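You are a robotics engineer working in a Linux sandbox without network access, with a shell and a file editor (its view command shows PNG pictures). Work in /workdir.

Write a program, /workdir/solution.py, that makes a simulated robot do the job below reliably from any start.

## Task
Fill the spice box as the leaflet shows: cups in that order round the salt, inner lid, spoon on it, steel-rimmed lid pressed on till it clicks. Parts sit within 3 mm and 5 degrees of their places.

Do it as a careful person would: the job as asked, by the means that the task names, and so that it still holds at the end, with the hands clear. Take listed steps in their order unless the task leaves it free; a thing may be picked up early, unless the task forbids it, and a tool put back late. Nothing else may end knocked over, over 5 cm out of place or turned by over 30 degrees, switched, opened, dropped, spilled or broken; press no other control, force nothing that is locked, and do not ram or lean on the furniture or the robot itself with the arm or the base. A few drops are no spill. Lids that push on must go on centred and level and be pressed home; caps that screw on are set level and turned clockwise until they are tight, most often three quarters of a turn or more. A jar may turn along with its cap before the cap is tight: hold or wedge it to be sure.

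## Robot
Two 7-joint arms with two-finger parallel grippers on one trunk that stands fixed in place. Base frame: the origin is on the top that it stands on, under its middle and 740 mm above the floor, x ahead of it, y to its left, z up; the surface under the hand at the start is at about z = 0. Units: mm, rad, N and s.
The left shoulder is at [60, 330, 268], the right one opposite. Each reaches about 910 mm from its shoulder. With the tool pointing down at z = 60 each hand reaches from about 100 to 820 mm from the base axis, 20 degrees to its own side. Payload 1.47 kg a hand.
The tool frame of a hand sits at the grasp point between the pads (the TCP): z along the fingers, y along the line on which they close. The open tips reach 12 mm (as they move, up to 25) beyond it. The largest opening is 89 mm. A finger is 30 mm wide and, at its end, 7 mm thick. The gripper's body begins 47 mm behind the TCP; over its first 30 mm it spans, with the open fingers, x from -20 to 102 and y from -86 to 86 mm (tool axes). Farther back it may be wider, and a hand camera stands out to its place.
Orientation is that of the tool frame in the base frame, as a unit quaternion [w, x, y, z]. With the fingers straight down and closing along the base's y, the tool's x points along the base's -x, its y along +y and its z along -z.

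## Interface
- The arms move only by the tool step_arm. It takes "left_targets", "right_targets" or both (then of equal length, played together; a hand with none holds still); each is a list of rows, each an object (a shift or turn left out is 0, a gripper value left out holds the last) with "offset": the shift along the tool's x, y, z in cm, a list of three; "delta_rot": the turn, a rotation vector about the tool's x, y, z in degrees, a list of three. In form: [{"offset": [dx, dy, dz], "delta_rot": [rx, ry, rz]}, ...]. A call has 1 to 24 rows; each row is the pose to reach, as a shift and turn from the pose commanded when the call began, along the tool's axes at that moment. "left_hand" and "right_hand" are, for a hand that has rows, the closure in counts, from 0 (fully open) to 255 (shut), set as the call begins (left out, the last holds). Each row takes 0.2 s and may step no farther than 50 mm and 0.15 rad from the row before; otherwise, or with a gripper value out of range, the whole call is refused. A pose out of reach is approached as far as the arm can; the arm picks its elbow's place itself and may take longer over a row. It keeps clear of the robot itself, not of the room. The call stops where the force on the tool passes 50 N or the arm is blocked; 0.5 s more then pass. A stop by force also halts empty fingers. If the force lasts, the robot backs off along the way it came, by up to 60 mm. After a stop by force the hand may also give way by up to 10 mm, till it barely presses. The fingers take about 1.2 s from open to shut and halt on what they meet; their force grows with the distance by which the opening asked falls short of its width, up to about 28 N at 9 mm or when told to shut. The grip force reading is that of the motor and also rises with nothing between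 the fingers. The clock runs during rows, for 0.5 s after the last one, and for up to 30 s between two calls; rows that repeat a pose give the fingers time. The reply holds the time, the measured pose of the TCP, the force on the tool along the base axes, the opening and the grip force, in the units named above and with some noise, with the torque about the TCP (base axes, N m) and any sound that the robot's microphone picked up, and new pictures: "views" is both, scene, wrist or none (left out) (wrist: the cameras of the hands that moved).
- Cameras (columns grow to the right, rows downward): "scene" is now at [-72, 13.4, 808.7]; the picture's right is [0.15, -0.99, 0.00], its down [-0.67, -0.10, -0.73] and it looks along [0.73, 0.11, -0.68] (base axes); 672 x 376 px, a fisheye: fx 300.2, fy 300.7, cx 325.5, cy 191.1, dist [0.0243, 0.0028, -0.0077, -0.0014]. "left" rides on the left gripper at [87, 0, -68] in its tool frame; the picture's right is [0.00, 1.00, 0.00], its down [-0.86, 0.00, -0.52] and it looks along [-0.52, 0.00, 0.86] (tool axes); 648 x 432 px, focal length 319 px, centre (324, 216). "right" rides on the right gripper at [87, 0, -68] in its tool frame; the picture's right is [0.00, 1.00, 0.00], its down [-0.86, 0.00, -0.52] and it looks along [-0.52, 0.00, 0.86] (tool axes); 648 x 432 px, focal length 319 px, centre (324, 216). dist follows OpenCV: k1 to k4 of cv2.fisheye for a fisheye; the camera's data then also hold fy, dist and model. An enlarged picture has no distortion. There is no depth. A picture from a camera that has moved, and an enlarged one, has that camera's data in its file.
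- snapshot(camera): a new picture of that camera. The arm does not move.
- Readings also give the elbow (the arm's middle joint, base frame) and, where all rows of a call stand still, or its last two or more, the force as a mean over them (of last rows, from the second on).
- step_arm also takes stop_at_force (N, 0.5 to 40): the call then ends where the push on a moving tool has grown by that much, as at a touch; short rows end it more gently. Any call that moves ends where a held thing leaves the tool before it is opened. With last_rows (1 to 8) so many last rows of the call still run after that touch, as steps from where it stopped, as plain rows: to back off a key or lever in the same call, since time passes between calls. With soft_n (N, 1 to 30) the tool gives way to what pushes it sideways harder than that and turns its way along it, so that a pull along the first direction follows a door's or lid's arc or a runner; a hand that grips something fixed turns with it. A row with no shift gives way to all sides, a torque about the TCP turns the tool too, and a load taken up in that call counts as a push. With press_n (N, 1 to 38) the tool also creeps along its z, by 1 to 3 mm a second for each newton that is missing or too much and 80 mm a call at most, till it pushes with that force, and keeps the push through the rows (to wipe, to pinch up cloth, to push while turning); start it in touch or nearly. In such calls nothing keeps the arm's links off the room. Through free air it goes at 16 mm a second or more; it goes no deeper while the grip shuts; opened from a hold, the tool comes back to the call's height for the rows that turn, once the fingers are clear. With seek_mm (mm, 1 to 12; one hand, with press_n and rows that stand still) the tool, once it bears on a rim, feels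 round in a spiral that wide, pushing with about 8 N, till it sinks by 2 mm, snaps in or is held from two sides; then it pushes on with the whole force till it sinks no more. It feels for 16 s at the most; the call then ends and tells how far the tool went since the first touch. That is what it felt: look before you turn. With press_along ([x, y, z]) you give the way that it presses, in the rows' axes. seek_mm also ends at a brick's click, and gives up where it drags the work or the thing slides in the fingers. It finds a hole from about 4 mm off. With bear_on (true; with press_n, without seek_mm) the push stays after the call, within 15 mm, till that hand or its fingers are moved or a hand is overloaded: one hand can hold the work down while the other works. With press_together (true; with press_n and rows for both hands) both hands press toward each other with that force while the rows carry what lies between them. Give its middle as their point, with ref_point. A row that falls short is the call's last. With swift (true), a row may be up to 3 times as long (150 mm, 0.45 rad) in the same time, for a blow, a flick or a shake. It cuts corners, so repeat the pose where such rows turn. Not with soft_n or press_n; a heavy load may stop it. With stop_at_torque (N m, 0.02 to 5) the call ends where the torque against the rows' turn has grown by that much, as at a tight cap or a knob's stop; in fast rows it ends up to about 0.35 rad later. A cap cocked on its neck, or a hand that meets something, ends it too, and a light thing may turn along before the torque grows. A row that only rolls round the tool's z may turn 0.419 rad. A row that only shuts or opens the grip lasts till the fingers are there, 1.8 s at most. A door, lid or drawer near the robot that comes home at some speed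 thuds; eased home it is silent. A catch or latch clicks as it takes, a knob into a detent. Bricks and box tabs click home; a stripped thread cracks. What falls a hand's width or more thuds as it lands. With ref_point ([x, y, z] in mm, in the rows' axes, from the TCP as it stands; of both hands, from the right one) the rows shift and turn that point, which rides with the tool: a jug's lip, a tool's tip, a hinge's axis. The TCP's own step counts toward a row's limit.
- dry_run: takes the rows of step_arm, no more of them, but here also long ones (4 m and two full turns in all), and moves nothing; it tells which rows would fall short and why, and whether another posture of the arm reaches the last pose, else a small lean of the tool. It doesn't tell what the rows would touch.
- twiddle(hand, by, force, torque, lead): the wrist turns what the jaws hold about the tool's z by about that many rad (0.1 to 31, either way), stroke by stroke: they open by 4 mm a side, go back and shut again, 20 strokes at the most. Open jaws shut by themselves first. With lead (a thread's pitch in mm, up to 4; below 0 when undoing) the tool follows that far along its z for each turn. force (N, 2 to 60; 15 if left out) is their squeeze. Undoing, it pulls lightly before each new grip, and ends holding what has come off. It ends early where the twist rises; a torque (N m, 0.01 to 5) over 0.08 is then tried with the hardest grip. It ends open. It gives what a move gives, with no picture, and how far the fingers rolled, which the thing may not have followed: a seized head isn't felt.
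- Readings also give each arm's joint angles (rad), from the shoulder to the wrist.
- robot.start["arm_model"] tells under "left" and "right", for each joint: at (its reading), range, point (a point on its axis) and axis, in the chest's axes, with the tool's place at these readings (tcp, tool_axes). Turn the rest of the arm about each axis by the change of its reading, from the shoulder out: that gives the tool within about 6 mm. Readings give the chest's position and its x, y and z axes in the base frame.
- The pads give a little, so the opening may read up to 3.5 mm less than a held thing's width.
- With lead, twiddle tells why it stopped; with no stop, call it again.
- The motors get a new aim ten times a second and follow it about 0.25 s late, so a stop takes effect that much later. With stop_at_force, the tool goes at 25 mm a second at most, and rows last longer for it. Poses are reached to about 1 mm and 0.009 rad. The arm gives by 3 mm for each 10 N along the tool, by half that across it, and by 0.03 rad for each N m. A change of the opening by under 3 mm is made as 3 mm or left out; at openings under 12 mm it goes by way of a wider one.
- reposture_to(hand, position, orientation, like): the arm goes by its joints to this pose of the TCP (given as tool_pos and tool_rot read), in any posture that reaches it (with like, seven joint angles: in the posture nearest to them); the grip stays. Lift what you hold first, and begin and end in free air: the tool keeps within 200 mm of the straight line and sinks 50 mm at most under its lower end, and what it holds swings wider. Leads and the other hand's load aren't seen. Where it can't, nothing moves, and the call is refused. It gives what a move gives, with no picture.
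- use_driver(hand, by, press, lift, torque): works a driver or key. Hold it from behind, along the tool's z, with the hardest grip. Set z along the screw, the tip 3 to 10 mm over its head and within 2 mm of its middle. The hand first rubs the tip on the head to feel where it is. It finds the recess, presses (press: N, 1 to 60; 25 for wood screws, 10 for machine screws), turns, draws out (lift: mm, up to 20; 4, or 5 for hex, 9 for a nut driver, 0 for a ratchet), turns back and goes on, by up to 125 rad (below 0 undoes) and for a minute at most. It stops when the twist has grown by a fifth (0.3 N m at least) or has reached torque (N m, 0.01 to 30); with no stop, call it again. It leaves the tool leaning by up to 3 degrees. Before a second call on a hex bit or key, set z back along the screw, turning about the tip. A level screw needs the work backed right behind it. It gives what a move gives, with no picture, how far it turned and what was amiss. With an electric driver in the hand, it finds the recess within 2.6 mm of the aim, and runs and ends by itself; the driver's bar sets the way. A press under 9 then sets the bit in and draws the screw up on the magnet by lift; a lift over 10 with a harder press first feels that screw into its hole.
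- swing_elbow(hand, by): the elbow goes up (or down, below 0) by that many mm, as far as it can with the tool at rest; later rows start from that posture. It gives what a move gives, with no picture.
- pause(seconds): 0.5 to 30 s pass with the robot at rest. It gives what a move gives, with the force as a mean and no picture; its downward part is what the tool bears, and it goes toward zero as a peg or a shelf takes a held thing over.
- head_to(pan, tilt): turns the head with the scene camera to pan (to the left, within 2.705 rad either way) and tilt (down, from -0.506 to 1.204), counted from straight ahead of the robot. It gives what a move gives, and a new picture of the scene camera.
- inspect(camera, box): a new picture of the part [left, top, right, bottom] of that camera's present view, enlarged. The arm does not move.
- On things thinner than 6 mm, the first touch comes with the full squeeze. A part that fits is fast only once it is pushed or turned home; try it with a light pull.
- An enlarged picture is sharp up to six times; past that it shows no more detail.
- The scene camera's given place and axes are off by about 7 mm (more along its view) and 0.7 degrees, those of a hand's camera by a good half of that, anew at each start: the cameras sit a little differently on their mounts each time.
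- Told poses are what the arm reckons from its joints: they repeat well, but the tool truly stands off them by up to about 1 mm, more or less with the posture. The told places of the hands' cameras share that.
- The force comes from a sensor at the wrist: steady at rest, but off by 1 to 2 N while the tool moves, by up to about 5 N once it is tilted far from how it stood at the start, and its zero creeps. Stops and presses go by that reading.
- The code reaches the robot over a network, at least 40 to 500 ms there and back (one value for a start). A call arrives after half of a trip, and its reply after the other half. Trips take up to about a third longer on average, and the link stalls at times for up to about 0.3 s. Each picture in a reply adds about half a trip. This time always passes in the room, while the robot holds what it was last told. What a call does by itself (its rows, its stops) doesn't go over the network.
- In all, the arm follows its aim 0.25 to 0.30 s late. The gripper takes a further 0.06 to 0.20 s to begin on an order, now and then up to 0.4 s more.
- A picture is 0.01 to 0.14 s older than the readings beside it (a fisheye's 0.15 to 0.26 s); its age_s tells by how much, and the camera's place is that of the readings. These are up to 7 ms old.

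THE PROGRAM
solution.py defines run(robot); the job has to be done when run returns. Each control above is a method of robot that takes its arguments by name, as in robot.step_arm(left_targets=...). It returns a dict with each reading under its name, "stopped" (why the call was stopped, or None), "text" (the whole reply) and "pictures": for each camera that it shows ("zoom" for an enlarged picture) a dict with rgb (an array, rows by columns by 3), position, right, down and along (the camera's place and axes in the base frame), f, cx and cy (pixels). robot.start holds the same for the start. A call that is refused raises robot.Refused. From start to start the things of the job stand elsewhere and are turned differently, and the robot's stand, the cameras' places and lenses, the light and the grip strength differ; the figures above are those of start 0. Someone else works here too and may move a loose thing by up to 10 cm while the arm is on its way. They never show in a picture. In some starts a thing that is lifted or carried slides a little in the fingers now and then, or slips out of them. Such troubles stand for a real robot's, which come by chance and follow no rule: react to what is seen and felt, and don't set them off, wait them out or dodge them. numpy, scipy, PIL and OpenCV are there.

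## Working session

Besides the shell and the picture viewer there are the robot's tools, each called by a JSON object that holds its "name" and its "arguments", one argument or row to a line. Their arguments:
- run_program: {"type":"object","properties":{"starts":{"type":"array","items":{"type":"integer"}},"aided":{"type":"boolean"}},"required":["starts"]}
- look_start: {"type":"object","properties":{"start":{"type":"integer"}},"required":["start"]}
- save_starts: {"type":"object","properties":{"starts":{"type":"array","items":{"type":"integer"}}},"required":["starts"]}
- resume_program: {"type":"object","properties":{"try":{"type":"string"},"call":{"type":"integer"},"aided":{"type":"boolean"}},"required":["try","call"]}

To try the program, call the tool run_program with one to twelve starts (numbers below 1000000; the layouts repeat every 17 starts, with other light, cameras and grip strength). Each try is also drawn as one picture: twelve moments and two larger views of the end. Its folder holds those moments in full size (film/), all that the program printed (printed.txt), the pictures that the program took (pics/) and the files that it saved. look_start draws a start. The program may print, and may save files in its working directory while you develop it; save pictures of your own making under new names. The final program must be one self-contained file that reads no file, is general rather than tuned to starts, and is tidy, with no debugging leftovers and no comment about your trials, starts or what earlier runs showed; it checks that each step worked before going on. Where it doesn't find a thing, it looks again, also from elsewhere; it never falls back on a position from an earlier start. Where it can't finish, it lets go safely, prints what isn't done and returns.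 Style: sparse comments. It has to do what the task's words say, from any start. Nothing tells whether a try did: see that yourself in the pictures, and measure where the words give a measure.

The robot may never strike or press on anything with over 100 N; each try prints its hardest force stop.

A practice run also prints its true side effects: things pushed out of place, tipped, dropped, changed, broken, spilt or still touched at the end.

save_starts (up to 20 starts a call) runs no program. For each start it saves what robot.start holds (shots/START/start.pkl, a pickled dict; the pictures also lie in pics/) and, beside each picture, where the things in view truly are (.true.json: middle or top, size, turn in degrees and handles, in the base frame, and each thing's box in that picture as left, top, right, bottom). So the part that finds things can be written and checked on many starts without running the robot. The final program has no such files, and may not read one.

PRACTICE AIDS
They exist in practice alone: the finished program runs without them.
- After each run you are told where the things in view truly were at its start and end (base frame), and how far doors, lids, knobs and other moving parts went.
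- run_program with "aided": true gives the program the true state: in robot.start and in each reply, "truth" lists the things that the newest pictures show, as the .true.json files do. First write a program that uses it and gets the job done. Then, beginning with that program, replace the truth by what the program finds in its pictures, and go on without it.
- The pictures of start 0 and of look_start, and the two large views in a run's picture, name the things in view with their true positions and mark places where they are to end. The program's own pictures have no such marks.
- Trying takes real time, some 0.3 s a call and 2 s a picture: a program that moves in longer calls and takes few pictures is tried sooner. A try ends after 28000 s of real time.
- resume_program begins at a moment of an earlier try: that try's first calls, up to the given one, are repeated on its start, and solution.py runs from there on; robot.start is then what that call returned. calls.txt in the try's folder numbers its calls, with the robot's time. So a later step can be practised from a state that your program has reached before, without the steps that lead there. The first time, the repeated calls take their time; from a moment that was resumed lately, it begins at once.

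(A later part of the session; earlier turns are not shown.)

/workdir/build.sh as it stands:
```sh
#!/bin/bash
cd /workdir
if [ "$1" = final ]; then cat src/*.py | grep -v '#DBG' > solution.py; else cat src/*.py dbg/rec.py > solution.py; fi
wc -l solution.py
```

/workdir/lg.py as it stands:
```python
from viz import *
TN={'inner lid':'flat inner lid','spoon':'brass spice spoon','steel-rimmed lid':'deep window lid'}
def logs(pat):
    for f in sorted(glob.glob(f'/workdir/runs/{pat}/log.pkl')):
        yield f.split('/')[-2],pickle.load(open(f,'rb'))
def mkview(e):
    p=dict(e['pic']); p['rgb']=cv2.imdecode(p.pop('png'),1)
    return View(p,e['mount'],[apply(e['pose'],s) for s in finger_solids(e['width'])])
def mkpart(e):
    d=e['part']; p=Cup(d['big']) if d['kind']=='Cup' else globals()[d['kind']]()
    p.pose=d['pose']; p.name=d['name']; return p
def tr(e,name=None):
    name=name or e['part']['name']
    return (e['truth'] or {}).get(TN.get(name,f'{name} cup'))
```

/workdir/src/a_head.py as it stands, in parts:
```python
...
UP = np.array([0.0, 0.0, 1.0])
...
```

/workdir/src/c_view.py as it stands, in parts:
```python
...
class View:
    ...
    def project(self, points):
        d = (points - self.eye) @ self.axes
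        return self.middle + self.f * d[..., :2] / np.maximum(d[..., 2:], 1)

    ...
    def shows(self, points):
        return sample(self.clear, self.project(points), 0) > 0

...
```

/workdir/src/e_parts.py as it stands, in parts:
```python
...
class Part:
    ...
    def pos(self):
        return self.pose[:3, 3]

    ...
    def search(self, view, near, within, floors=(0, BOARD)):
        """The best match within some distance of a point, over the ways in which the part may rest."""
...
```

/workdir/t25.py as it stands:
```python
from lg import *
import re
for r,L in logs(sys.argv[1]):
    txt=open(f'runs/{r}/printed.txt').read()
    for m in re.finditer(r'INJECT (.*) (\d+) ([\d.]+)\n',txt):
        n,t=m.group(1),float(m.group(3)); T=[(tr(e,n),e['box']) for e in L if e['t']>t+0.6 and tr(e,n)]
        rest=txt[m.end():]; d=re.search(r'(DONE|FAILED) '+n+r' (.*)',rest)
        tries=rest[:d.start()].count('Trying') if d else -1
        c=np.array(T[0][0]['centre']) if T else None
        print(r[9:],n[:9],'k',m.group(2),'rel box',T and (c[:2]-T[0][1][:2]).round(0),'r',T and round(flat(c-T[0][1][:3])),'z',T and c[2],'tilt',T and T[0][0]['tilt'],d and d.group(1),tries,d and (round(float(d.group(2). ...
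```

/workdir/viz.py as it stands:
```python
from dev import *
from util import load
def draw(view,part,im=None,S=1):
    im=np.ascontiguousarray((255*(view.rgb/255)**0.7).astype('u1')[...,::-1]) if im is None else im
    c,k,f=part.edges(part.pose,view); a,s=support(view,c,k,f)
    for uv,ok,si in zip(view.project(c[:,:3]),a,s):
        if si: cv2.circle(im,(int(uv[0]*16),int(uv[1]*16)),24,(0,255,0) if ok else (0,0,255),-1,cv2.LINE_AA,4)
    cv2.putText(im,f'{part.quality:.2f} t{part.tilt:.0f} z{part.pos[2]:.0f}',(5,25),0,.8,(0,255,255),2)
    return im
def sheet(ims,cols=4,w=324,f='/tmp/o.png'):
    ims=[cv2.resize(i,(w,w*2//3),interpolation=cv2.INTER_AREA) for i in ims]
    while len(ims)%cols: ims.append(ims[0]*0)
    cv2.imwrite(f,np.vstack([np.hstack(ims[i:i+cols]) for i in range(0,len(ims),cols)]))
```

{"name": "run_program", "arguments": {
  "starts": [120,121,122,123,124,125,126,127,128,129],
  "aided": true
}}

```text
start 120: the program ran to its end; ended at 1553 s after 947 calls; force stops 0; side effects: none; picture: runs/019_start120/film.png
truly, at the start (base frame, mm): round spice box middle [340.0, -150.0, 37.0], turned -90.0 degrees; turmeric cup middle [217.0, -576.0, 29.0], turned -70.0 degrees; mustard seed cup middle [215.0, 215.0, 29.0], turned 87.0 degrees; chilli powder cup middle [254.0, 79.0, 29.0], turned -96.0 degrees; cumin seed cup middle [484.0, -52.0, 29.0], turned 168.0 degrees; red lentil cup middle [172.0, 15.0, 17.0], turned -103.0 degrees; cardamom cup middle [509.0, -192.0, 29.0], turned 73.0 degrees; coriander seed cup middle [152.0, -238.0, 17.0], turned -83.0 degrees; salt cup middle [233.0, 294.0, 25.0], turned 171.0 degrees; flat inner lid middle [420.0, 95.0, 22.0], turned -90.0 degrees; brass spice spoon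 middle [308.0, -528.0, 26.0], turned -90.0 degrees; deep window lid middle [480.0, -381.0, 36.0], turned 90.0 degrees; blue work board middle [370.0, -150.0, 10.0], turned -90.0 degrees; spice box leaflet middle [645.0, 50.0, 133.0], turned -90.0 degrees
truly, at the end (base frame, mm): round spice box middle [340.0, -150.0, 37.0], turned -90.0 degrees; turmeric cup middle [408.0, -150.0, 33.0], turned 19.0 degrees; mustard seed cup middle [388.0, -102.0, 33.0], turned 158.0 degrees; chilli powder cup middle [340.0, -82.0, 33.0], turned -91.0 degrees; urad dal cup middle [293.0, -102.0, 33.0], turned 170.0 degrees; cumin seed cup middle [273.0, -150.0, 33.0], turned 142.0 degrees; red lentil cup middle [293.0, -197.0, 33.0], turned -96.0 degrees; cardamom cup middle [341.0, -217.0, 33.0], turned 83.0 degrees; coriander seed cup middle [387.0, -198.0, 33.0], turned -146.0 degrees; salt cup middle [340.0, -150.0, 33.0], turned 90.0 degrees; flat inner lid middle [340.0, -150.0, 60.0], turned -125.0 degrees; brass spice spoon middle [291.0, -150.0, 59.0], turned -91.0 degrees; deep window lid middle [467.0, -321.0, 55.0], turned 95.0 degrees

start 121: the program ran to its end; ended at 790 s after 510 calls; force stops 0; side effects: none; picture: runs/019_start121/film.png
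truly, at the start (base frame, mm): round spice box middle [340.0, -50.0, 37.0], turned -90.0 degrees; turmeric cup middle [174.0, -294.0, 17.0], turned 2.0 degrees; mustard seed cup middle [174.0, 172.0, 17.0], turned 60.0 degrees; chilli powder cup middle [181.0, 40.0, 22.0], turned 101.0 degrees; urad dal cup middle [166.0, -415.0, 17.0], turned 98.0 degrees; cumin seed cup middle [489.0, 14.0, 29.0], turned 14.0 degrees; red lentil cup middle [272.0, 277.0, 29.0], turned 138.0 degrees; cardamom cup middle [559.0, -147.0, 22.0], turned -172.0 degrees; coriander seed cup middle [185.0, -102.0, 23.0], turned 37.0 degrees; salt cup middle [217.0, 378.0, 29.0], turned -173.0 degrees; flat inner lid middle [420.0, 195.0, 22.0], turned -90.0 degrees; brass spice spoon middle [308.0, -428.0, 26.0], turned -90.0 degrees; deep window lid middle [425.0, -295.0, 36.0], turned -90.0 degrees; blue work board middle [370.0, -50.0, 10.0], turned -90.0 degrees; spice box leaflet middle [645.0, 150.0, 133.0], turned -90.0 degrees
truly, at the end (base frame, mm): round spice box middle [340.0, -50.0, 37.0], turned -90.0 degrees; turmeric cup middle [407.0, -51.0, 33.0], turned 37.0 degrees; mustard seed cup middle [388.0, -2.0, 33.0], turned 59.0 degrees; chilli powder cup middle [340.0, 17.0, 33.0], turned 163.0 degrees; urad dal cup middle [293.0, -2.0, 33.0], turned -94.0 degrees; cumin seed cup middle [273.0, -50.0, 33.0], turned -8.0 degrees; red lentil cup middle [293.0, -98.0, 33.0], turned 82.0 degrees; cardamom cup middle [341.0, -116.0, 33.0], turned -124.0 degrees; coriander seed cup middle [388.0, -98.0, 33.0], turned 174.0 degrees; salt cup middle [341.0, -50.0, 33.0], turned 104.0 degrees; flat inner lid middle [340.0, -50.0, 60.0], turned -131.0 degrees; brass spice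 spoon middle [288.0, -51.0, 59.0], turned -91.0 degrees; deep window lid middle [392.0, -131.0, 69.0], turned -62.0 degrees

start 122: the program ran to its end; ended at 583 s after 439 calls; force stops 0; side effects: none; picture: runs/019_start122/film.png
truly, at the start (base frame, mm): round spice box middle [340.0, -100.0, 37.0], turned -90.0 degrees; turmeric cup middle [207.0, -265.0, 29.0], turned 123.0 degrees; mustard seed cup middle [254.0, 164.0, 29.0], turned 151.0 degrees; chilli powder cup middle [181.0, 49.0, 22.0], turned -77.0 degrees; urad dal cup middle [209.0, -494.0, 29.0], turned -113.0 degrees; cumin seed cup middle [500.0, -50.0, 29.0], turned -90.0 degrees; red lentil cup middle [256.0, 294.0, 29.0], turned 72.0 degrees; cardamom cup middle [500.0, -150.0, 29.0], turned -90.0 degrees; coriander seed cup middle [159.0, -99.0, 17.0], turned -79.0 degrees; salt cup middle [167.0, 148.0, 17.0], turned 5.0 degrees; flat inner lid middle [432.0, 202.0, 22.0], turned 93.0 degrees; brass spice spoon middle [308.0, -478.0, 26.0], turned -90.0 degrees; deep window lid middle [505.0, -379.0, 36.0], turned -47.0 degrees; spice box leaflet middle [645.0, 100.0, 133.0], turned -90.0 degrees; blue work board middle [370.0, -100.0, 10.0], turned -90.0 degrees
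truly, at the end (base frame, mm): round spice box middle [340.0, -100.0, 37.0], turned -90.0 degrees; turmeric cup middle [407.0, -101.0, 33.0], turned 143.0 degrees; mustard seed cup middle [387.0, -52.0, 33.0], turned 113.0 degrees; chilli powder cup middle [341.0, -33.0, 33.0], turned -140.0 degrees; urad dal cup middle [293.0, -52.0, 33.0], turned 53.0 degrees; cumin seed cup middle [273.0, -100.0, 33.0], turned -70.0 degrees; red lentil cup middle [292.0, -147.0, 33.0], turned -51.0 degrees; cardamom cup middle [341.0, -167.0, 33.0], turned -127.0 degrees; coriander seed cup middle [387.0, -147.0, 33.0], turned -41.0 degrees; salt cup middle [341.0, -99.0, 33.0], turned -14.0 degrees; flat inner lid middle [342.0, -99.0, 60.0], turned 50.0 degrees; brass spice spoon middle [289.0, -101.0, 59.0], turned -91.0 degrees; deep window lid middle [340.0, -100.0, 76.0], turned -7.0 degrees

start 123: the program ran to its end; ended at 896 s after 707 calls; force stops 0; side effects: none; picture: runs/019_start123/film.png
truly, at the start (base frame, mm): round spice box middle [340.0, -150.0, 37.0], turned -90.0 degrees; turmeric cup middle [176.0, -184.0, 17.0], turned 45.0 degrees; mustard seed cup middle [146.0, -32.0, 17.0], turned -105.0 degrees; chilli powder cup middle [150.0, 70.0, 17.0], turned 136.0 degrees; urad dal cup middle [205.0, -569.0, 29.0], turned -128.0 degrees; cumin seed cup middle [486.0, -63.0, 29.0], turned -108.0 degrees; red lentil cup middle [244.0, 152.0, 29.0], turned -172.0 degrees; cardamom cup middle [520.0, -244.0, 29.0], turned 52.0 degrees; salt cup middle [294.0, 295.0, 24.0], turned -134.0 degrees; flat inner lid middle [420.0, 95.0, 22.0], turned -90.0 degrees; brass spice spoon middle [308.0, -528.0, 26.0], turned -90.0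 degrees; deep window lid middle [468.0, -434.0, 36.0], turned 102.0 degrees; blue work board middle [370.0, -150.0, 10.0], turned -90.0 degrees; spice box leaflet middle [645.0, 50.0, 133.0], turned -90.0 degrees
truly, at the end (base frame, mm): round spice box middle [340.0, -150.0, 37.0], turned -90.0 degrees; turmeric cup middle [407.0, -150.0, 33.0], turned 62.0 degrees; mustard seed cup middle [387.0, -102.0, 33.0], turned -73.0 degrees; chilli powder cup middle [341.0, -83.0, 33.0], turned 104.0 degrees; urad dal cup middle [293.0, -103.0, 33.0], turned -71.0 degrees; cumin seed cup middle [273.0, -149.0, 33.0], turned -152.0 degrees; red lentil cup middle [293.0, -198.0, 33.0], turned 157.0 degrees; cardamom cup middle [341.0, -217.0, 33.0], turned 66.0 degrees; coriander seed cup middle [388.0, -198.0, 33.0], turned 9.0 degrees; salt cup middle [341.0, -150.0, 33.0], turned -165.0 degrees; flat inner lid middle [341.0, -150.0, 60.0], turned -120.0 degrees; brass spice spoon middle [335.0, -497.0, 21.0], turned -102.0 degrees; deep window lid middle [468.0, -434.0, 36.0], turned 102.0 degrees

start 124: the program ran to its end; ended at 513 s after 335 calls; force stops 0; side effects: none; picture: runs/019_start124/film.png
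truly, at the start (base frame, mm): round spice box middle [340.0, -150.0, 37.0], turned -90.0 degrees; mustard seed cup middle [234.0, 64.0, 29.0], turned 79.0 degrees; chilli powder cup middle [172.0, 228.0, 17.0], turned 131.0 degrees; urad dal cup middle [181.0, -549.0, 17.0], turned -73.0 degrees; cumin seed cup middle [498.0, -85.0, 29.0], turned 84.0 degrees; red lentil cup middle [160.0, 6.0, 17.0], turned 73.0 degrees; cardamom cup middle [500.0, -200.0, 29.0], turned -90.0 degrees; coriander seed cup middle [207.0, -337.0, 29.0], turned -170.0 degrees; salt cup middle [154.0, 115.0, 17.0], turned -14.0 degrees; flat inner lid middle [420.0, 95.0, 22.0], turned -90.0 degrees; brass spice spoon middle [308.0, -528.0, 26.0], turned -90.0 degrees; deep window lid middle [495.0, -399.0, 36.0], turned -15.0 degrees; blue work board middle [370.0, -150.0, 10.0], turned -90.0 degrees; spice box leaflet middle [645.0, 50.0, 133.0], turned -90.0 degrees
truly, at the end (base frame, mm): round spice box middle [340.0, -150.0, 37.0], turned -90.0 degrees; turmeric cup middle [151.0, -415.0, 17.0], turned 28.0 degrees; mustard seed cup middle [234.0, 64.0, 29.0], turned 79.0 degrees; chilli powder cup middle [172.0, 228.0, 17.0], turned 131.0 degrees; urad dal cup middle [181.0, -549.0, 17.0], turned -73.0 degrees; cumin seed cup middle [498.0, -85.0, 29.0], turned 84.0 degrees; red lentil cup middle [160.0, 6.0, 17.0], turned 73.0 degrees; cardamom cup middle [500.0, -200.0, 29.0], turned -90.0 degrees; coriander seed cup middle [207.0, -337.0, 29.0], turned -170.0 degrees; salt cup middle [291.0, 221.0, 38.0], turned -17.0 degrees; flat inner lid middle [420.0, 95.0, 22.0], turned -90.0 degrees; brass spice spoon middle [308.0, -528.0, 26.0], turned -90.0 degrees; deep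 window lid middle [495.0, -399.0, 36.0], turned -15.0 degrees

start 125: the program ran to its end; ended at 1201 s after 832 calls; force stops 0; side effects: none; picture: runs/019_start125/film.png
truly, at the start (base frame, mm): round spice box middle [352.0, -67.0, 37.0], turned 178.0 degrees; turmeric cup middle [170.0, -33.0, 17.0], turned -96.0 degrees; mustard seed cup middle [176.0, 137.0, 17.0], turned 31.0 degrees; chilli powder cup middle [147.0, 260.0, 17.0], turned -15.0 degrees; urad dal cup middle [153.0, -204.0, 17.0], turned -93.0 degrees; cumin seed cup middle [500.0, 0.0, 29.0], turned -90.0 degrees; red lentil cup middle [242.0, 78.0, 29.0], turned -3.0 degrees; cardamom cup middle [503.0, -175.0, 29.0], turned -174.0 degrees; coriander seed cup middle [212.0, -304.0, 29.0], turned -173.0 degrees; salt cup middle [318.0, 368.0, 29.0], turned 34.0 degrees; flat inner lid middle [420.0, 195.0, 22.0], turned -90.0 degrees; brass spice spoon middle [308.0, -428.0, 26.0], turned -90.0 degrees; deep window lid middle [486.0, -364.0, 36.0], turned 28.0 degrees; blue work board middle [370.0, -50.0, 10.0], turned -90.0 degrees; spice box leaflet middle [645.0, 150.0, 133.0], turned -90.0 degrees
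truly, at the end (base frame, mm): round spice box middle [352.0, -67.0, 37.0], turned 178.0 degrees; turmeric cup middle [419.0, -69.0, 33.0], turned -128.0 degrees; mustard seed cup middle [401.0, -22.0, 33.0], turned 162.0 degrees; chilli powder cup middle [354.0, -1.0, 33.0], turned 61.0 degrees; urad dal cup middle [306.0, -18.0, 33.0], turned -19.0 degrees; cumin seed cup middle [284.0, -65.0, 33.0], turned -93.0 degrees; red lentil cup middle [304.0, -113.0, 33.0], turned 80.0 degrees; cardamom cup middle [350.0, -134.0, 33.0], turned -165.0 degrees; coriander seed cup middle [399.0, -116.0, 33.0], turned -107.0 degrees; salt cup middle [353.0, -67.0, 33.0], turned -36.0 degrees; flat inner lid middle [407.0, 47.0, 62.0], turned -115.0 degrees; brass spice spoon middle [308.0, -428.0, 26.0], turned -90.0 degrees; deep window lid middle [486.0, -364.0, 36.0], turned 28.0 degrees

start 126: the program ran to its end; ended at 627 s after 406 calls; force stops 0; side effects: none; picture: runs/019_start126/film.png
truly, at the start (base frame, mm): round spice box middle [340.0, -150.0, 37.0], turned -90.0 degrees; mustard seed cup middle [151.0, 74.0, 17.0], turned -5.0 degrees; chilli powder cup middle [204.0, 167.0, 29.0], turned -158.0 degrees; urad dal cup middle [250.0, -420.0, 29.0], turned 67.0 degrees; cumin seed cup middle [500.0, -100.0, 29.0], turned -90.0 degrees; red lentil cup middle [180.0, -71.0, 22.0], turned 100.0 degrees; cardamom cup middle [461.0, -313.0, 29.0], turned 102.0 degrees; coriander seed cup middle [245.0, -343.0, 29.0], turned 170.0 degrees; salt cup middle [259.0, 266.0, 29.0], turned 145.0 degrees; flat inner lid middle [420.0, 95.0, 22.0], turned -90.0 degrees; brass spice spoon middle [308.0, -528.0, 26.0], turned -90.0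 degrees; deep window lid middle [446.0, -494.0, 36.0], turned -1.0 degrees; spice box leaflet middle [645.0, 50.0, 133.0], turned -90.0 degrees; blue work board middle [370.0, -150.0, 10.0], turned -90.0 degrees
truly, at the end (base frame, mm): round spice box middle [340.0, -150.0, 37.0], turned -90.0 degrees; turmeric cup middle [406.0, -150.0, 33.0], turned -172.0 degrees; mustard seed cup middle [388.0, -102.0, 33.0], turned -51.0 degrees; chilli powder cup middle [339.0, -82.0, 33.0], turned -162.0 degrees; urad dal cup middle [293.0, -102.0, 33.0], turned 100.0 degrees; cumin seed cup middle [274.0, -150.0, 33.0], turned -108.0 degrees; red lentil cup middle [292.0, -198.0, 33.0], turned 116.0 degrees; cardamom cup middle [340.0, -217.0, 33.0], turned 119.0 degrees; coriander seed cup middle [388.0, -198.0, 33.0], turned 134.0 degrees; salt cup middle [339.0, -151.0, 33.0], turned 100.0 degrees; flat inner lid middle [396.0, -38.0, 62.0], turned -106.0 degrees; brass spice spoon middle [308.0, -528.0, 26.0], turned -90.0 degrees; deep window lid middle [446.0, -494.0, 36.0], turned -1.0 degrees

start 127: the program ran to its end; ended at 812 s after 514 calls; force stops 0; side effects: none; picture: runs/019_start127/film.png
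truly, at the start (base frame, mm): round spice box middle [340.0, -50.0, 37.0], turned -90.0 degrees; turmeric cup middle [152.0, -248.0, 17.0], turned -143.0 degrees; mustard seed cup middle [235.0, 114.0, 29.0], turned -135.0 degrees; chilli powder cup middle [175.0, 288.0, 17.0], turned 102.0 degrees; urad dal cup middle [222.0, -402.0, 29.0], turned 87.0 degrees; cumin seed cup middle [510.0, 29.0, 29.0], turned -91.0 degrees; red lentil cup middle [179.0, 24.0, 17.0], turned 46.0 degrees; cardamom cup middle [488.0, -67.0, 29.0], turned -9.0 degrees; coriander seed cup middle [235.0, -469.0, 29.0], turned -153.0 degrees; salt cup middle [205.0, 207.0, 29.0], turned -2.0 degrees; flat inner lid middle [420.0, 195.0, 22.0], turned -90.0 degrees; brass spice spoon middle [308.0, -428.0, 26.0], turned -90.0 degrees; deep window lid middle [458.0, -345.0, 36.0], turned -93.0 degrees; spice box leaflet middle [645.0, 150.0, 133.0], turned -90.0 degrees; blue work board middle [370.0, -50.0, 10.0], turned -90.0 degrees
truly, at the end (base frame, mm): round spice box middle [340.0, -50.0, 37.0], turned -90.0 degrees; turmeric cup middle [406.0, -50.0, 33.0], turned -110.0 degrees; mustard seed cup middle [387.0, -2.0, 33.0], turned -176.0 degrees; chilli powder cup middle [340.0, 17.0, 33.0], turned -160.0 degrees; urad dal cup middle [293.0, -3.0, 33.0], turned -92.0 degrees; cumin seed cup middle [273.0, -50.0, 33.0], turned -58.0 degrees; red lentil cup middle [294.0, -98.0, 33.0], turned -134.0 degrees; cardamom cup middle [340.0, -117.0, 33.0], turned -92.0 degrees; coriander seed cup middle [388.0, -97.0, 33.0], turned -153.0 degrees; salt cup middle [340.0, -51.0, 33.0], turned -18.0 degrees; flat inner lid middle [408.0, 101.0, 52.0], turned -106.0 degrees; brass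 spice spoon middle [308.0, -428.0, 26.0], turned -90.0 degrees; deep window lid middle [458.0, -345.0, 36.0], turned -93.0 degrees

start 128: the program ran to its end; ended at 440 s after 326 calls; force stops 0; side effects: none; picture: runs/019_start128/film.png
truly, at the start (base frame, mm): round spice box middle [340.0, 150.0, 37.0], turned -90.0 degrees; turmeric cup middle [175.0, 195.0, 17.0], turned 102.0 degrees; chilli powder cup middle [258.0, 318.0, 29.0], turned 115.0 degrees; urad dal cup middle [210.0, -206.0, 29.0], turned -68.0 degrees; cumin seed cup middle [494.0, 218.0, 29.0], turned -54.0 degrees; red lentil cup middle [169.0, 67.0, 17.0], turned 21.0 degrees; cardamom cup middle [505.0, 47.0, 29.0], turned -106.0 degrees; coriander seed cup middle [148.0, -86.0, 17.0], turned -130.0 degrees; flat inner lid middle [417.0, 426.0, 22.0], turned -2.0 degrees; brass spice spoon middle [308.0, -228.0, 26.0], turned -90.0 degrees; deep window lid middle [500.0, -152.0, 36.0], turned 86.0 degrees; blue work board middle [370.0, 150.0, 10.0], turned -90.0 degrees; spice box leaflet middle [648.0, 354.0, 133.0], turned -90.0 degrees
truly, at the end (base frame, mm): round spice box middle [340.0, 150.0, 37.0], turned -90.0 degrees; turmeric cup middle [175.0, 195.0, 17.0], turned 102.0 degrees; mustard seed cup middle [166.0, 385.0, 17.0], turned 71.0 degrees; chilli powder cup middle [258.0, 318.0, 29.0], turned 115.0 degrees; urad dal cup middle [210.0, -206.0, 29.0], turned -68.0 degrees; cumin seed cup middle [494.0, 218.0, 29.0], turned -54.0 degrees; red lentil cup middle [169.0, 67.0, 17.0], turned 21.0 degrees; cardamom cup middle [505.0, 47.0, 29.0], turned -106.0 degrees; coriander seed cup middle [148.0, -86.0, 17.0], turned -130.0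 degrees; salt cup middle [312.0, 452.0, 35.0], turned 142.0 degrees; flat inner lid middle [417.0, 426.0, 22.0], turned -2.0 degrees; brass spice spoon middle [308.0, -228.0, 26.0], turned -90.0 degrees; deep window lid middle [500.0, -152.0, 36.0], turned 86.0 degrees

start 129: the program ran to its end; ended at 230 s after 141 calls; force stops 0; side effects: none; picture: runs/019_start129/film.png
truly, at the start (base frame, mm): round spice box middle [340.0, -50.0, 37.0], turned -90.0 degrees; turmeric cup middle [179.0, -39.0, 17.0], turned -10.0 degrees; mustard seed cup middle [283.0, 211.0, 29.0], turned 2.0 degrees; chilli powder cup middle [173.0, 21.0, 17.0], turned -179.0 degrees; urad dal cup middle [180.0, -231.0, 17.0], turned 70.0 degrees; cumin seed cup middle [497.0, 34.0, 29.0], turned -27.0 degrees; red lentil cup middle [154.0, 183.0, 17.0], turned 159.0 degrees; cardamom cup middle [505.0, -64.0, 29.0], turned -16.0 degrees; coriander seed cup middle [249.0, -432.0, 29.0], turned 109.0 degrees; salt cup middle [215.0, 356.0, 29.0], turned 118.0 degrees; flat inner lid middle [420.0, 195.0, 22.0], turned -90.0 degrees; brass spice spoon middle [308.0, -428.0, 26.0], turned -90.0 degrees; deep window lid middle [478.0, -328.0, 36.0], turned 76.0 degrees; spice box leaflet middle [645.0, 150.0, 133.0], turned -90.0 degrees; blue work board middle [370.0, -50.0, 10.0], turned -90.0 degrees
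truly, at the end (base frame, mm): round spice box middle [340.0, -50.0, 37.0], turned -90.0 degrees; turmeric cup middle [179.0, -39.0, 17.0], turned -10.0 degrees; mustard seed cup middle [283.0, 211.0, 29.0], turned 2.0 degrees; chilli powder cup middle [129.0, -18.0, 20.0], turned -50.0 degrees; urad dal cup middle [293.0, -2.0, 33.0], turned 160.0 degrees; cumin seed cup middle [497.0, 34.0, 29.0], turned -27.0 degrees; red lentil cup middle [154.0, 183.0, 17.0], turned 159.0 degrees; cardamom cup middle [505.0, -64.0, 29.0], turned -16.0 degrees; coriander seed cup middle [249.0, -432.0, 29.0], turned 109.0 degrees; salt cup middle [340.0, -51.0, 33.0], turned 43.0 degrees; flat inner lid middle [420.0, 195.0, 22.0], turned -90.0 degrees; brass spice spoon middle [308.0, -428.0, 26.0], turned -90.0 degrees; deep window lid middle [478.0, -328.0, 36.0], turned 76.0 degrees
```

```bash
cd /workdir && python3 t25.py '019_*' 2>&1 | cut -c1-110; grep -H 'FAILED\|Error' runs/019_*/printed.txt | cut -c10-120; for s in 120 121 123 124 125 126 127 128 129; do echo $s $(tac runs/019_start$s/printed.txt | sed '/^DONE/q' | grep Trying | cut -c15- | sort | uniq -c | tr '\n' ';'); done
```

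```text
120 cardamom k 7 rel box [ 55. -51.] r 75 z 67.0 tilt 6 DONE 2 87
120 inner lid k 2 rel box [ 80. 221.] r 235 z 22.0 tilt 0 DONE 1 24
120 spoon k 3 rel box [  11. -290.] r 291 z 18.0 tilt 0 DONE 2 37
120 steel-rim k 3 rel box [ 126. -170.] r 212 z 55.0 tilt 11 FAILED 7 
121 salt k 6 rel box [ 43. 275.] r 279 z 32.0 tilt 0 DONE 1 31
121 red lenti k 5 rel box [-17. 195.] r 196 z 34.0 tilt 24 DONE 1 28
121 inner lid k 3 rel box [ 73. 189.] r 202 z 22.0 tilt 0 DONE 2 39
121 steel-rim k 6 rel box [ 52. -81.] r 97 z 69.0 tilt 19 FAILED 7 
122 salt k 3 rel box [-130.  182.] r 223 z 29.0 tilt 0 DONE 1 61
122 spoon k 4 rel box [  19. -258.] r 258 z 18.0 tilt 0 DONE 3 53
123 urad dal k 2 rel box [-107. -379.] r 394 z 32.0 tilt 84 DONE 1 69
123 cumin see k 2 rel box [117.  67.] r 135 z 29.0 tilt 0 DONE 1 29
123 spoon k 2 rel box [  -6. -346.] r 346 z 21.0 tilt 82 FAILED 7 
124 salt k 2 rel box [-262.  270.] r 376 z 17.0 tilt 180 FAILED 6 
125 chilli po k 7 rel box [-189.  281.] r 339 z 17.0 tilt 180 DONE 1 94
125 mustard s k 7 rel box [-56. 111.] r 124 z 33.0 tilt 89 DONE 3 103
125 coriander k 5 rel box [ -29. -152.] r 155 z 32.0 tilt 84 DONE 1 63
125 red lenti k 5 rel box [-86.  87.] r 122 z 35.0 tilt 93 DONE 3 280
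125 cumin see k 6 rel box [13. 17.] r 22 z 67.0 tilt 0 DONE 1 41
125 inner lid k 6 rel box [ 55. 115.] r 127 z 62.0 tilt 25 FAILED 7 
126 coriander k 2 rel box [ -61. -186.] r 196 z 29.0 tilt 0 DONE 1 28
126 inner lid k 6 rel box [ 57. 112.] r 125 z 62.0 tilt 25 FAILED 7 
127 turmeric k 6 rel box [-219. -147.] r 264 z 17.0 tilt 180 DONE 1 104
127 red lenti k 2 rel box [-174.   78.] r 191 z 17.0 tilt 0 DONE 2 47
127 cumin see k 2 rel box [150.  78.] r 168 z 32.0 tilt 84 DONE 1 67
127 inner lid k 4 rel box [ 68. 151.] r 166 z 52.0 tilt 18 FAILED 7 
128 salt k 2 rel box [-28. 302.] r 303 z 35.0 tilt 16 FAILED 6 
129 chilli po k 3 rel box [-211.   32.] r 214 z 20.0 tilt 84 FAILED 7 
start120/printed.txt:FAILED steel-rimmed lid the steel-rimmed lid could not be placed
start121/printed.txt:FAILED steel-rimmed lid the steel-rimmed lid could not be placed
start123/printed.txt:FAILED spoon the spoon could not be placed
start124/printed.txt:FAILED salt the salt could not be placed
start125/printed.txt:FAILED inner lid the inner lid could not be placed
start126/printed.txt:FAILED inner lid the inner lid could not be placed
start127/printed.txt:FAILED inner lid the inner lid could not be placed
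start128/printed.txt:FAILED salt the salt could not be placed
start129/printed.txt:FAILED chilli powder the chilli powder could not be placed
120 1 injected slip; 6 the steel-rimmed lid could not be lined up;
121 1 injected slip; 6 the steel-rimmed lid was not found again;
123 1 injected slip; 1 the fingers met something; 1 the spoon could not be lined up; 4 the spoon was not found again;
124 1 injected slip; 5 the salt could not be lined up;
125 1 injected slip; 6 the inner lid was not found again;
126 1 injected slip; 6 the inner lid was not found again;
127 1 injected slip; 6 the inner lid was not found again;
128 1 injected slip; 5 the salt could not be lined up; 1 the salt is not where it was;
129 1 injected slip; 6 no way to take the chilli powder;
```

```bash
cd /workdir && cat > t26.py <<'E'
from lg import *
# usage: run name t0 step count  -> refit each sighting picture, compare with truth
ims=[]
for a in sys.argv[1:]:
  run,name,t0,n=a.split(':')
  for r,L in logs(run):
    k=0
    for e in L:
        if e['part'] and (e['part']['name'] or '').startswith(name) and e['t']>float(t0) and k<int(n):
            p=mkpart(e); t=tr(e); v=mkview(e)
            if not t or (e['stack'][0]=='zoom')==isinstance(p,Lid) or not v.shows(np.array([t['centre']]))[0]: continue
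            if e['stack'][0]=='zoom' and np.linalg.norm(v.project(np.array(t['centre']))-v.size/2)>150: continue
            c=np.array(t['centre']); k+=1
            f=p.search(v,c-UP*(p.height/2 if isinstance(p,Lid) else 0),24); print(r[9:],e['t'],e['stack'][1:4],t['centre'],t['tilt'],'fit',f.pos.round(0),round(f.tilt),round(f.quality,2)); ims.append(draw(v,f))
sheet(ims,4,480)
E
grep -h INJECT runs/019_start12[01345678]/printed.txt | tr '\n' ';'; python3 t26.py 019_start124:salt:125:4 019_start128:salt:110:4 019_start123:spoon:640:4
```

```text
INJECT cardamom 7 296.4;INJECT inner lid 2 449.3;INJECT spoon 3 489.5;INJECT steel-rimmed lid 3 542.9;INJECT salt 6 109.7;INJECT red lentil 5 420.2;INJECT inner lid 3 485.9;INJECT steel-rimmed lid 6 564.6;INJECT urad dal 2 164.2;INJECT cumin seed 2 446.1;INJECT spoon 2 515.8;INJECT salt 2 109.9;INJECT chilli powder 7 180.2;INJECT mustard seed 7 293.6;INJECT coriander seed 5 445.4;INJECT red lentil 5 554.8;INJECT cumin seed 6 851.8;INJECT inner lid 6 911.9;INJECT coriander seed 2 290.0;INJECT inner lid 6 408.7;INJECT turmeric 6 261.0;INJECT red lentil 2 444.4;INJECT cumin seed 2 507.6;INJECT inner lid 4 592.1;INJECT salt 2 133.7;124 128.9 ['take', 'shift', 'work_on'] [78.0, 120.0, 17.0] 180 fit [ 79. 120.  18.] 179 0.91
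124 150.3 ['sighting', 'recognise', 'locate'] [291.0, 221.0, 38.0] 84 fit [292. 223.  37.] 82 0.86
124 161.3 ['sighting', 'recognise', 'locate'] [291.0, 221.0, 38.0] 84 fit [279. 209.  34.] 82 0.74
124 161.3 ['sighting', 'recognise', 'locate'] [291.0, 221.0, 38.0] 84 fit [285. 217.  34.] 79 0.69
128 115.1 ['sighting', 'recognise', 'locate'] [274.0, 490.0, 29.0] 0 fit [275. 489.  29.] 0 0.95
128 120.5 ['sighting', 'recognise', 'locate'] [274.0, 490.0, 29.0] 0 fit [274. 489.  29.] 0 0.82
128 123.2 ['take', 'shift', 'work_on'] [274.0, 490.0, 29.0] 0 fit [275. 489.  30.] 0 0.84
128 137.3 ['sighting', 'recognise', 'locate'] [312.0, 452.0, 35.0] 16 fit [311. 457.  27.] 14 0.62
123 640.2 ['sighting', 'recognise', 'locate'] [335.0, -497.0, 21.0] 82 fit [ 334. -499.   13.] 0 0.44
123 640.2 ['sighting', 'recognise', 'locate'] [335.0, -497.0, 21.0] 82 fit [ 340. -500.   12.] 0 0.37
123 644.2 ['sighting', 'recognise', 'locate'] [335.0, -497.0, 21.0] 82 fit [ 341. -498.   13.] 0 0.47
123 644.2 ['sighting', 'recognise', 'locate'] [335.0, -497.0, 21.0] 82 fit [ 341. -498.   11.] 0 0.51
```

View /tmp/o.png

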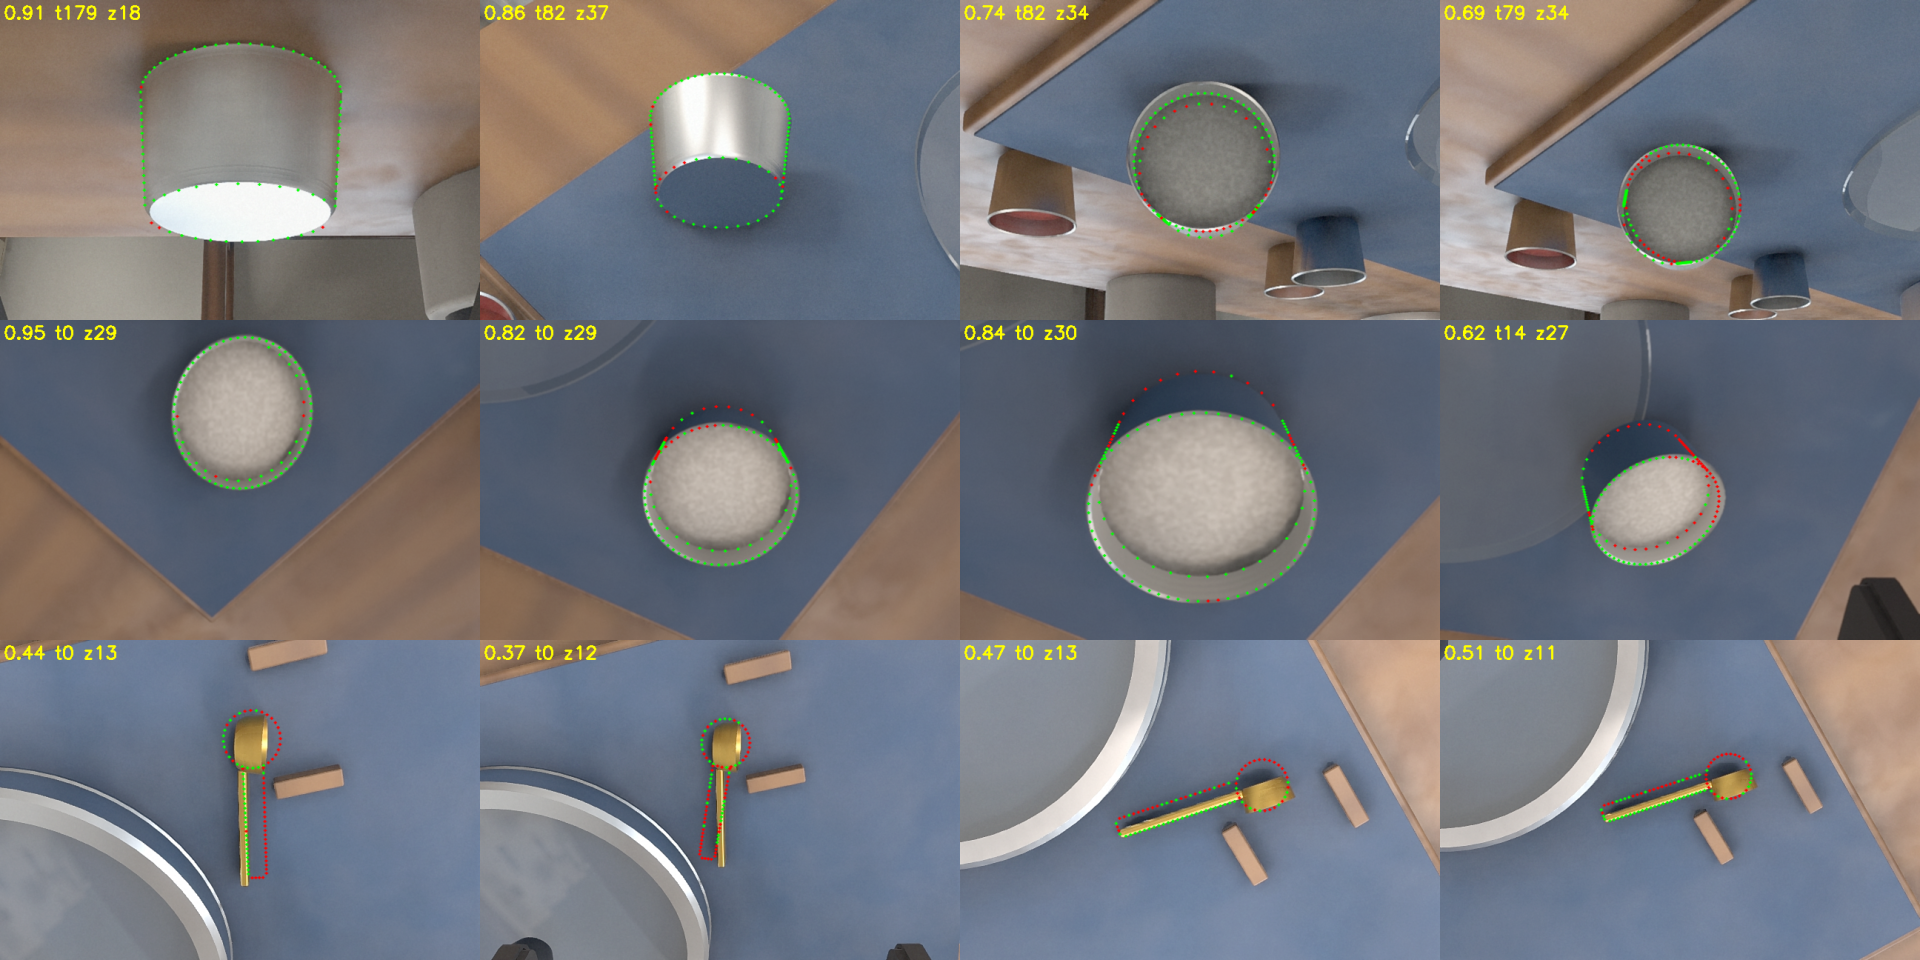

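```bash
cd /workdir && ./build.sh final && wc -l solution.py src/*.py
```

```text
1502 solution.py
  1502 solution.py
   117 src/a_head.py
    84 src/b_arm.py
   208 src/c_view.py
    83 src/d_things.py
   304 src/e_parts.py
    72 src/f_hand.py
    71 src/g_room.py
    61 src/h_plan.py
   523 src/i_job.py
  3025 total
```

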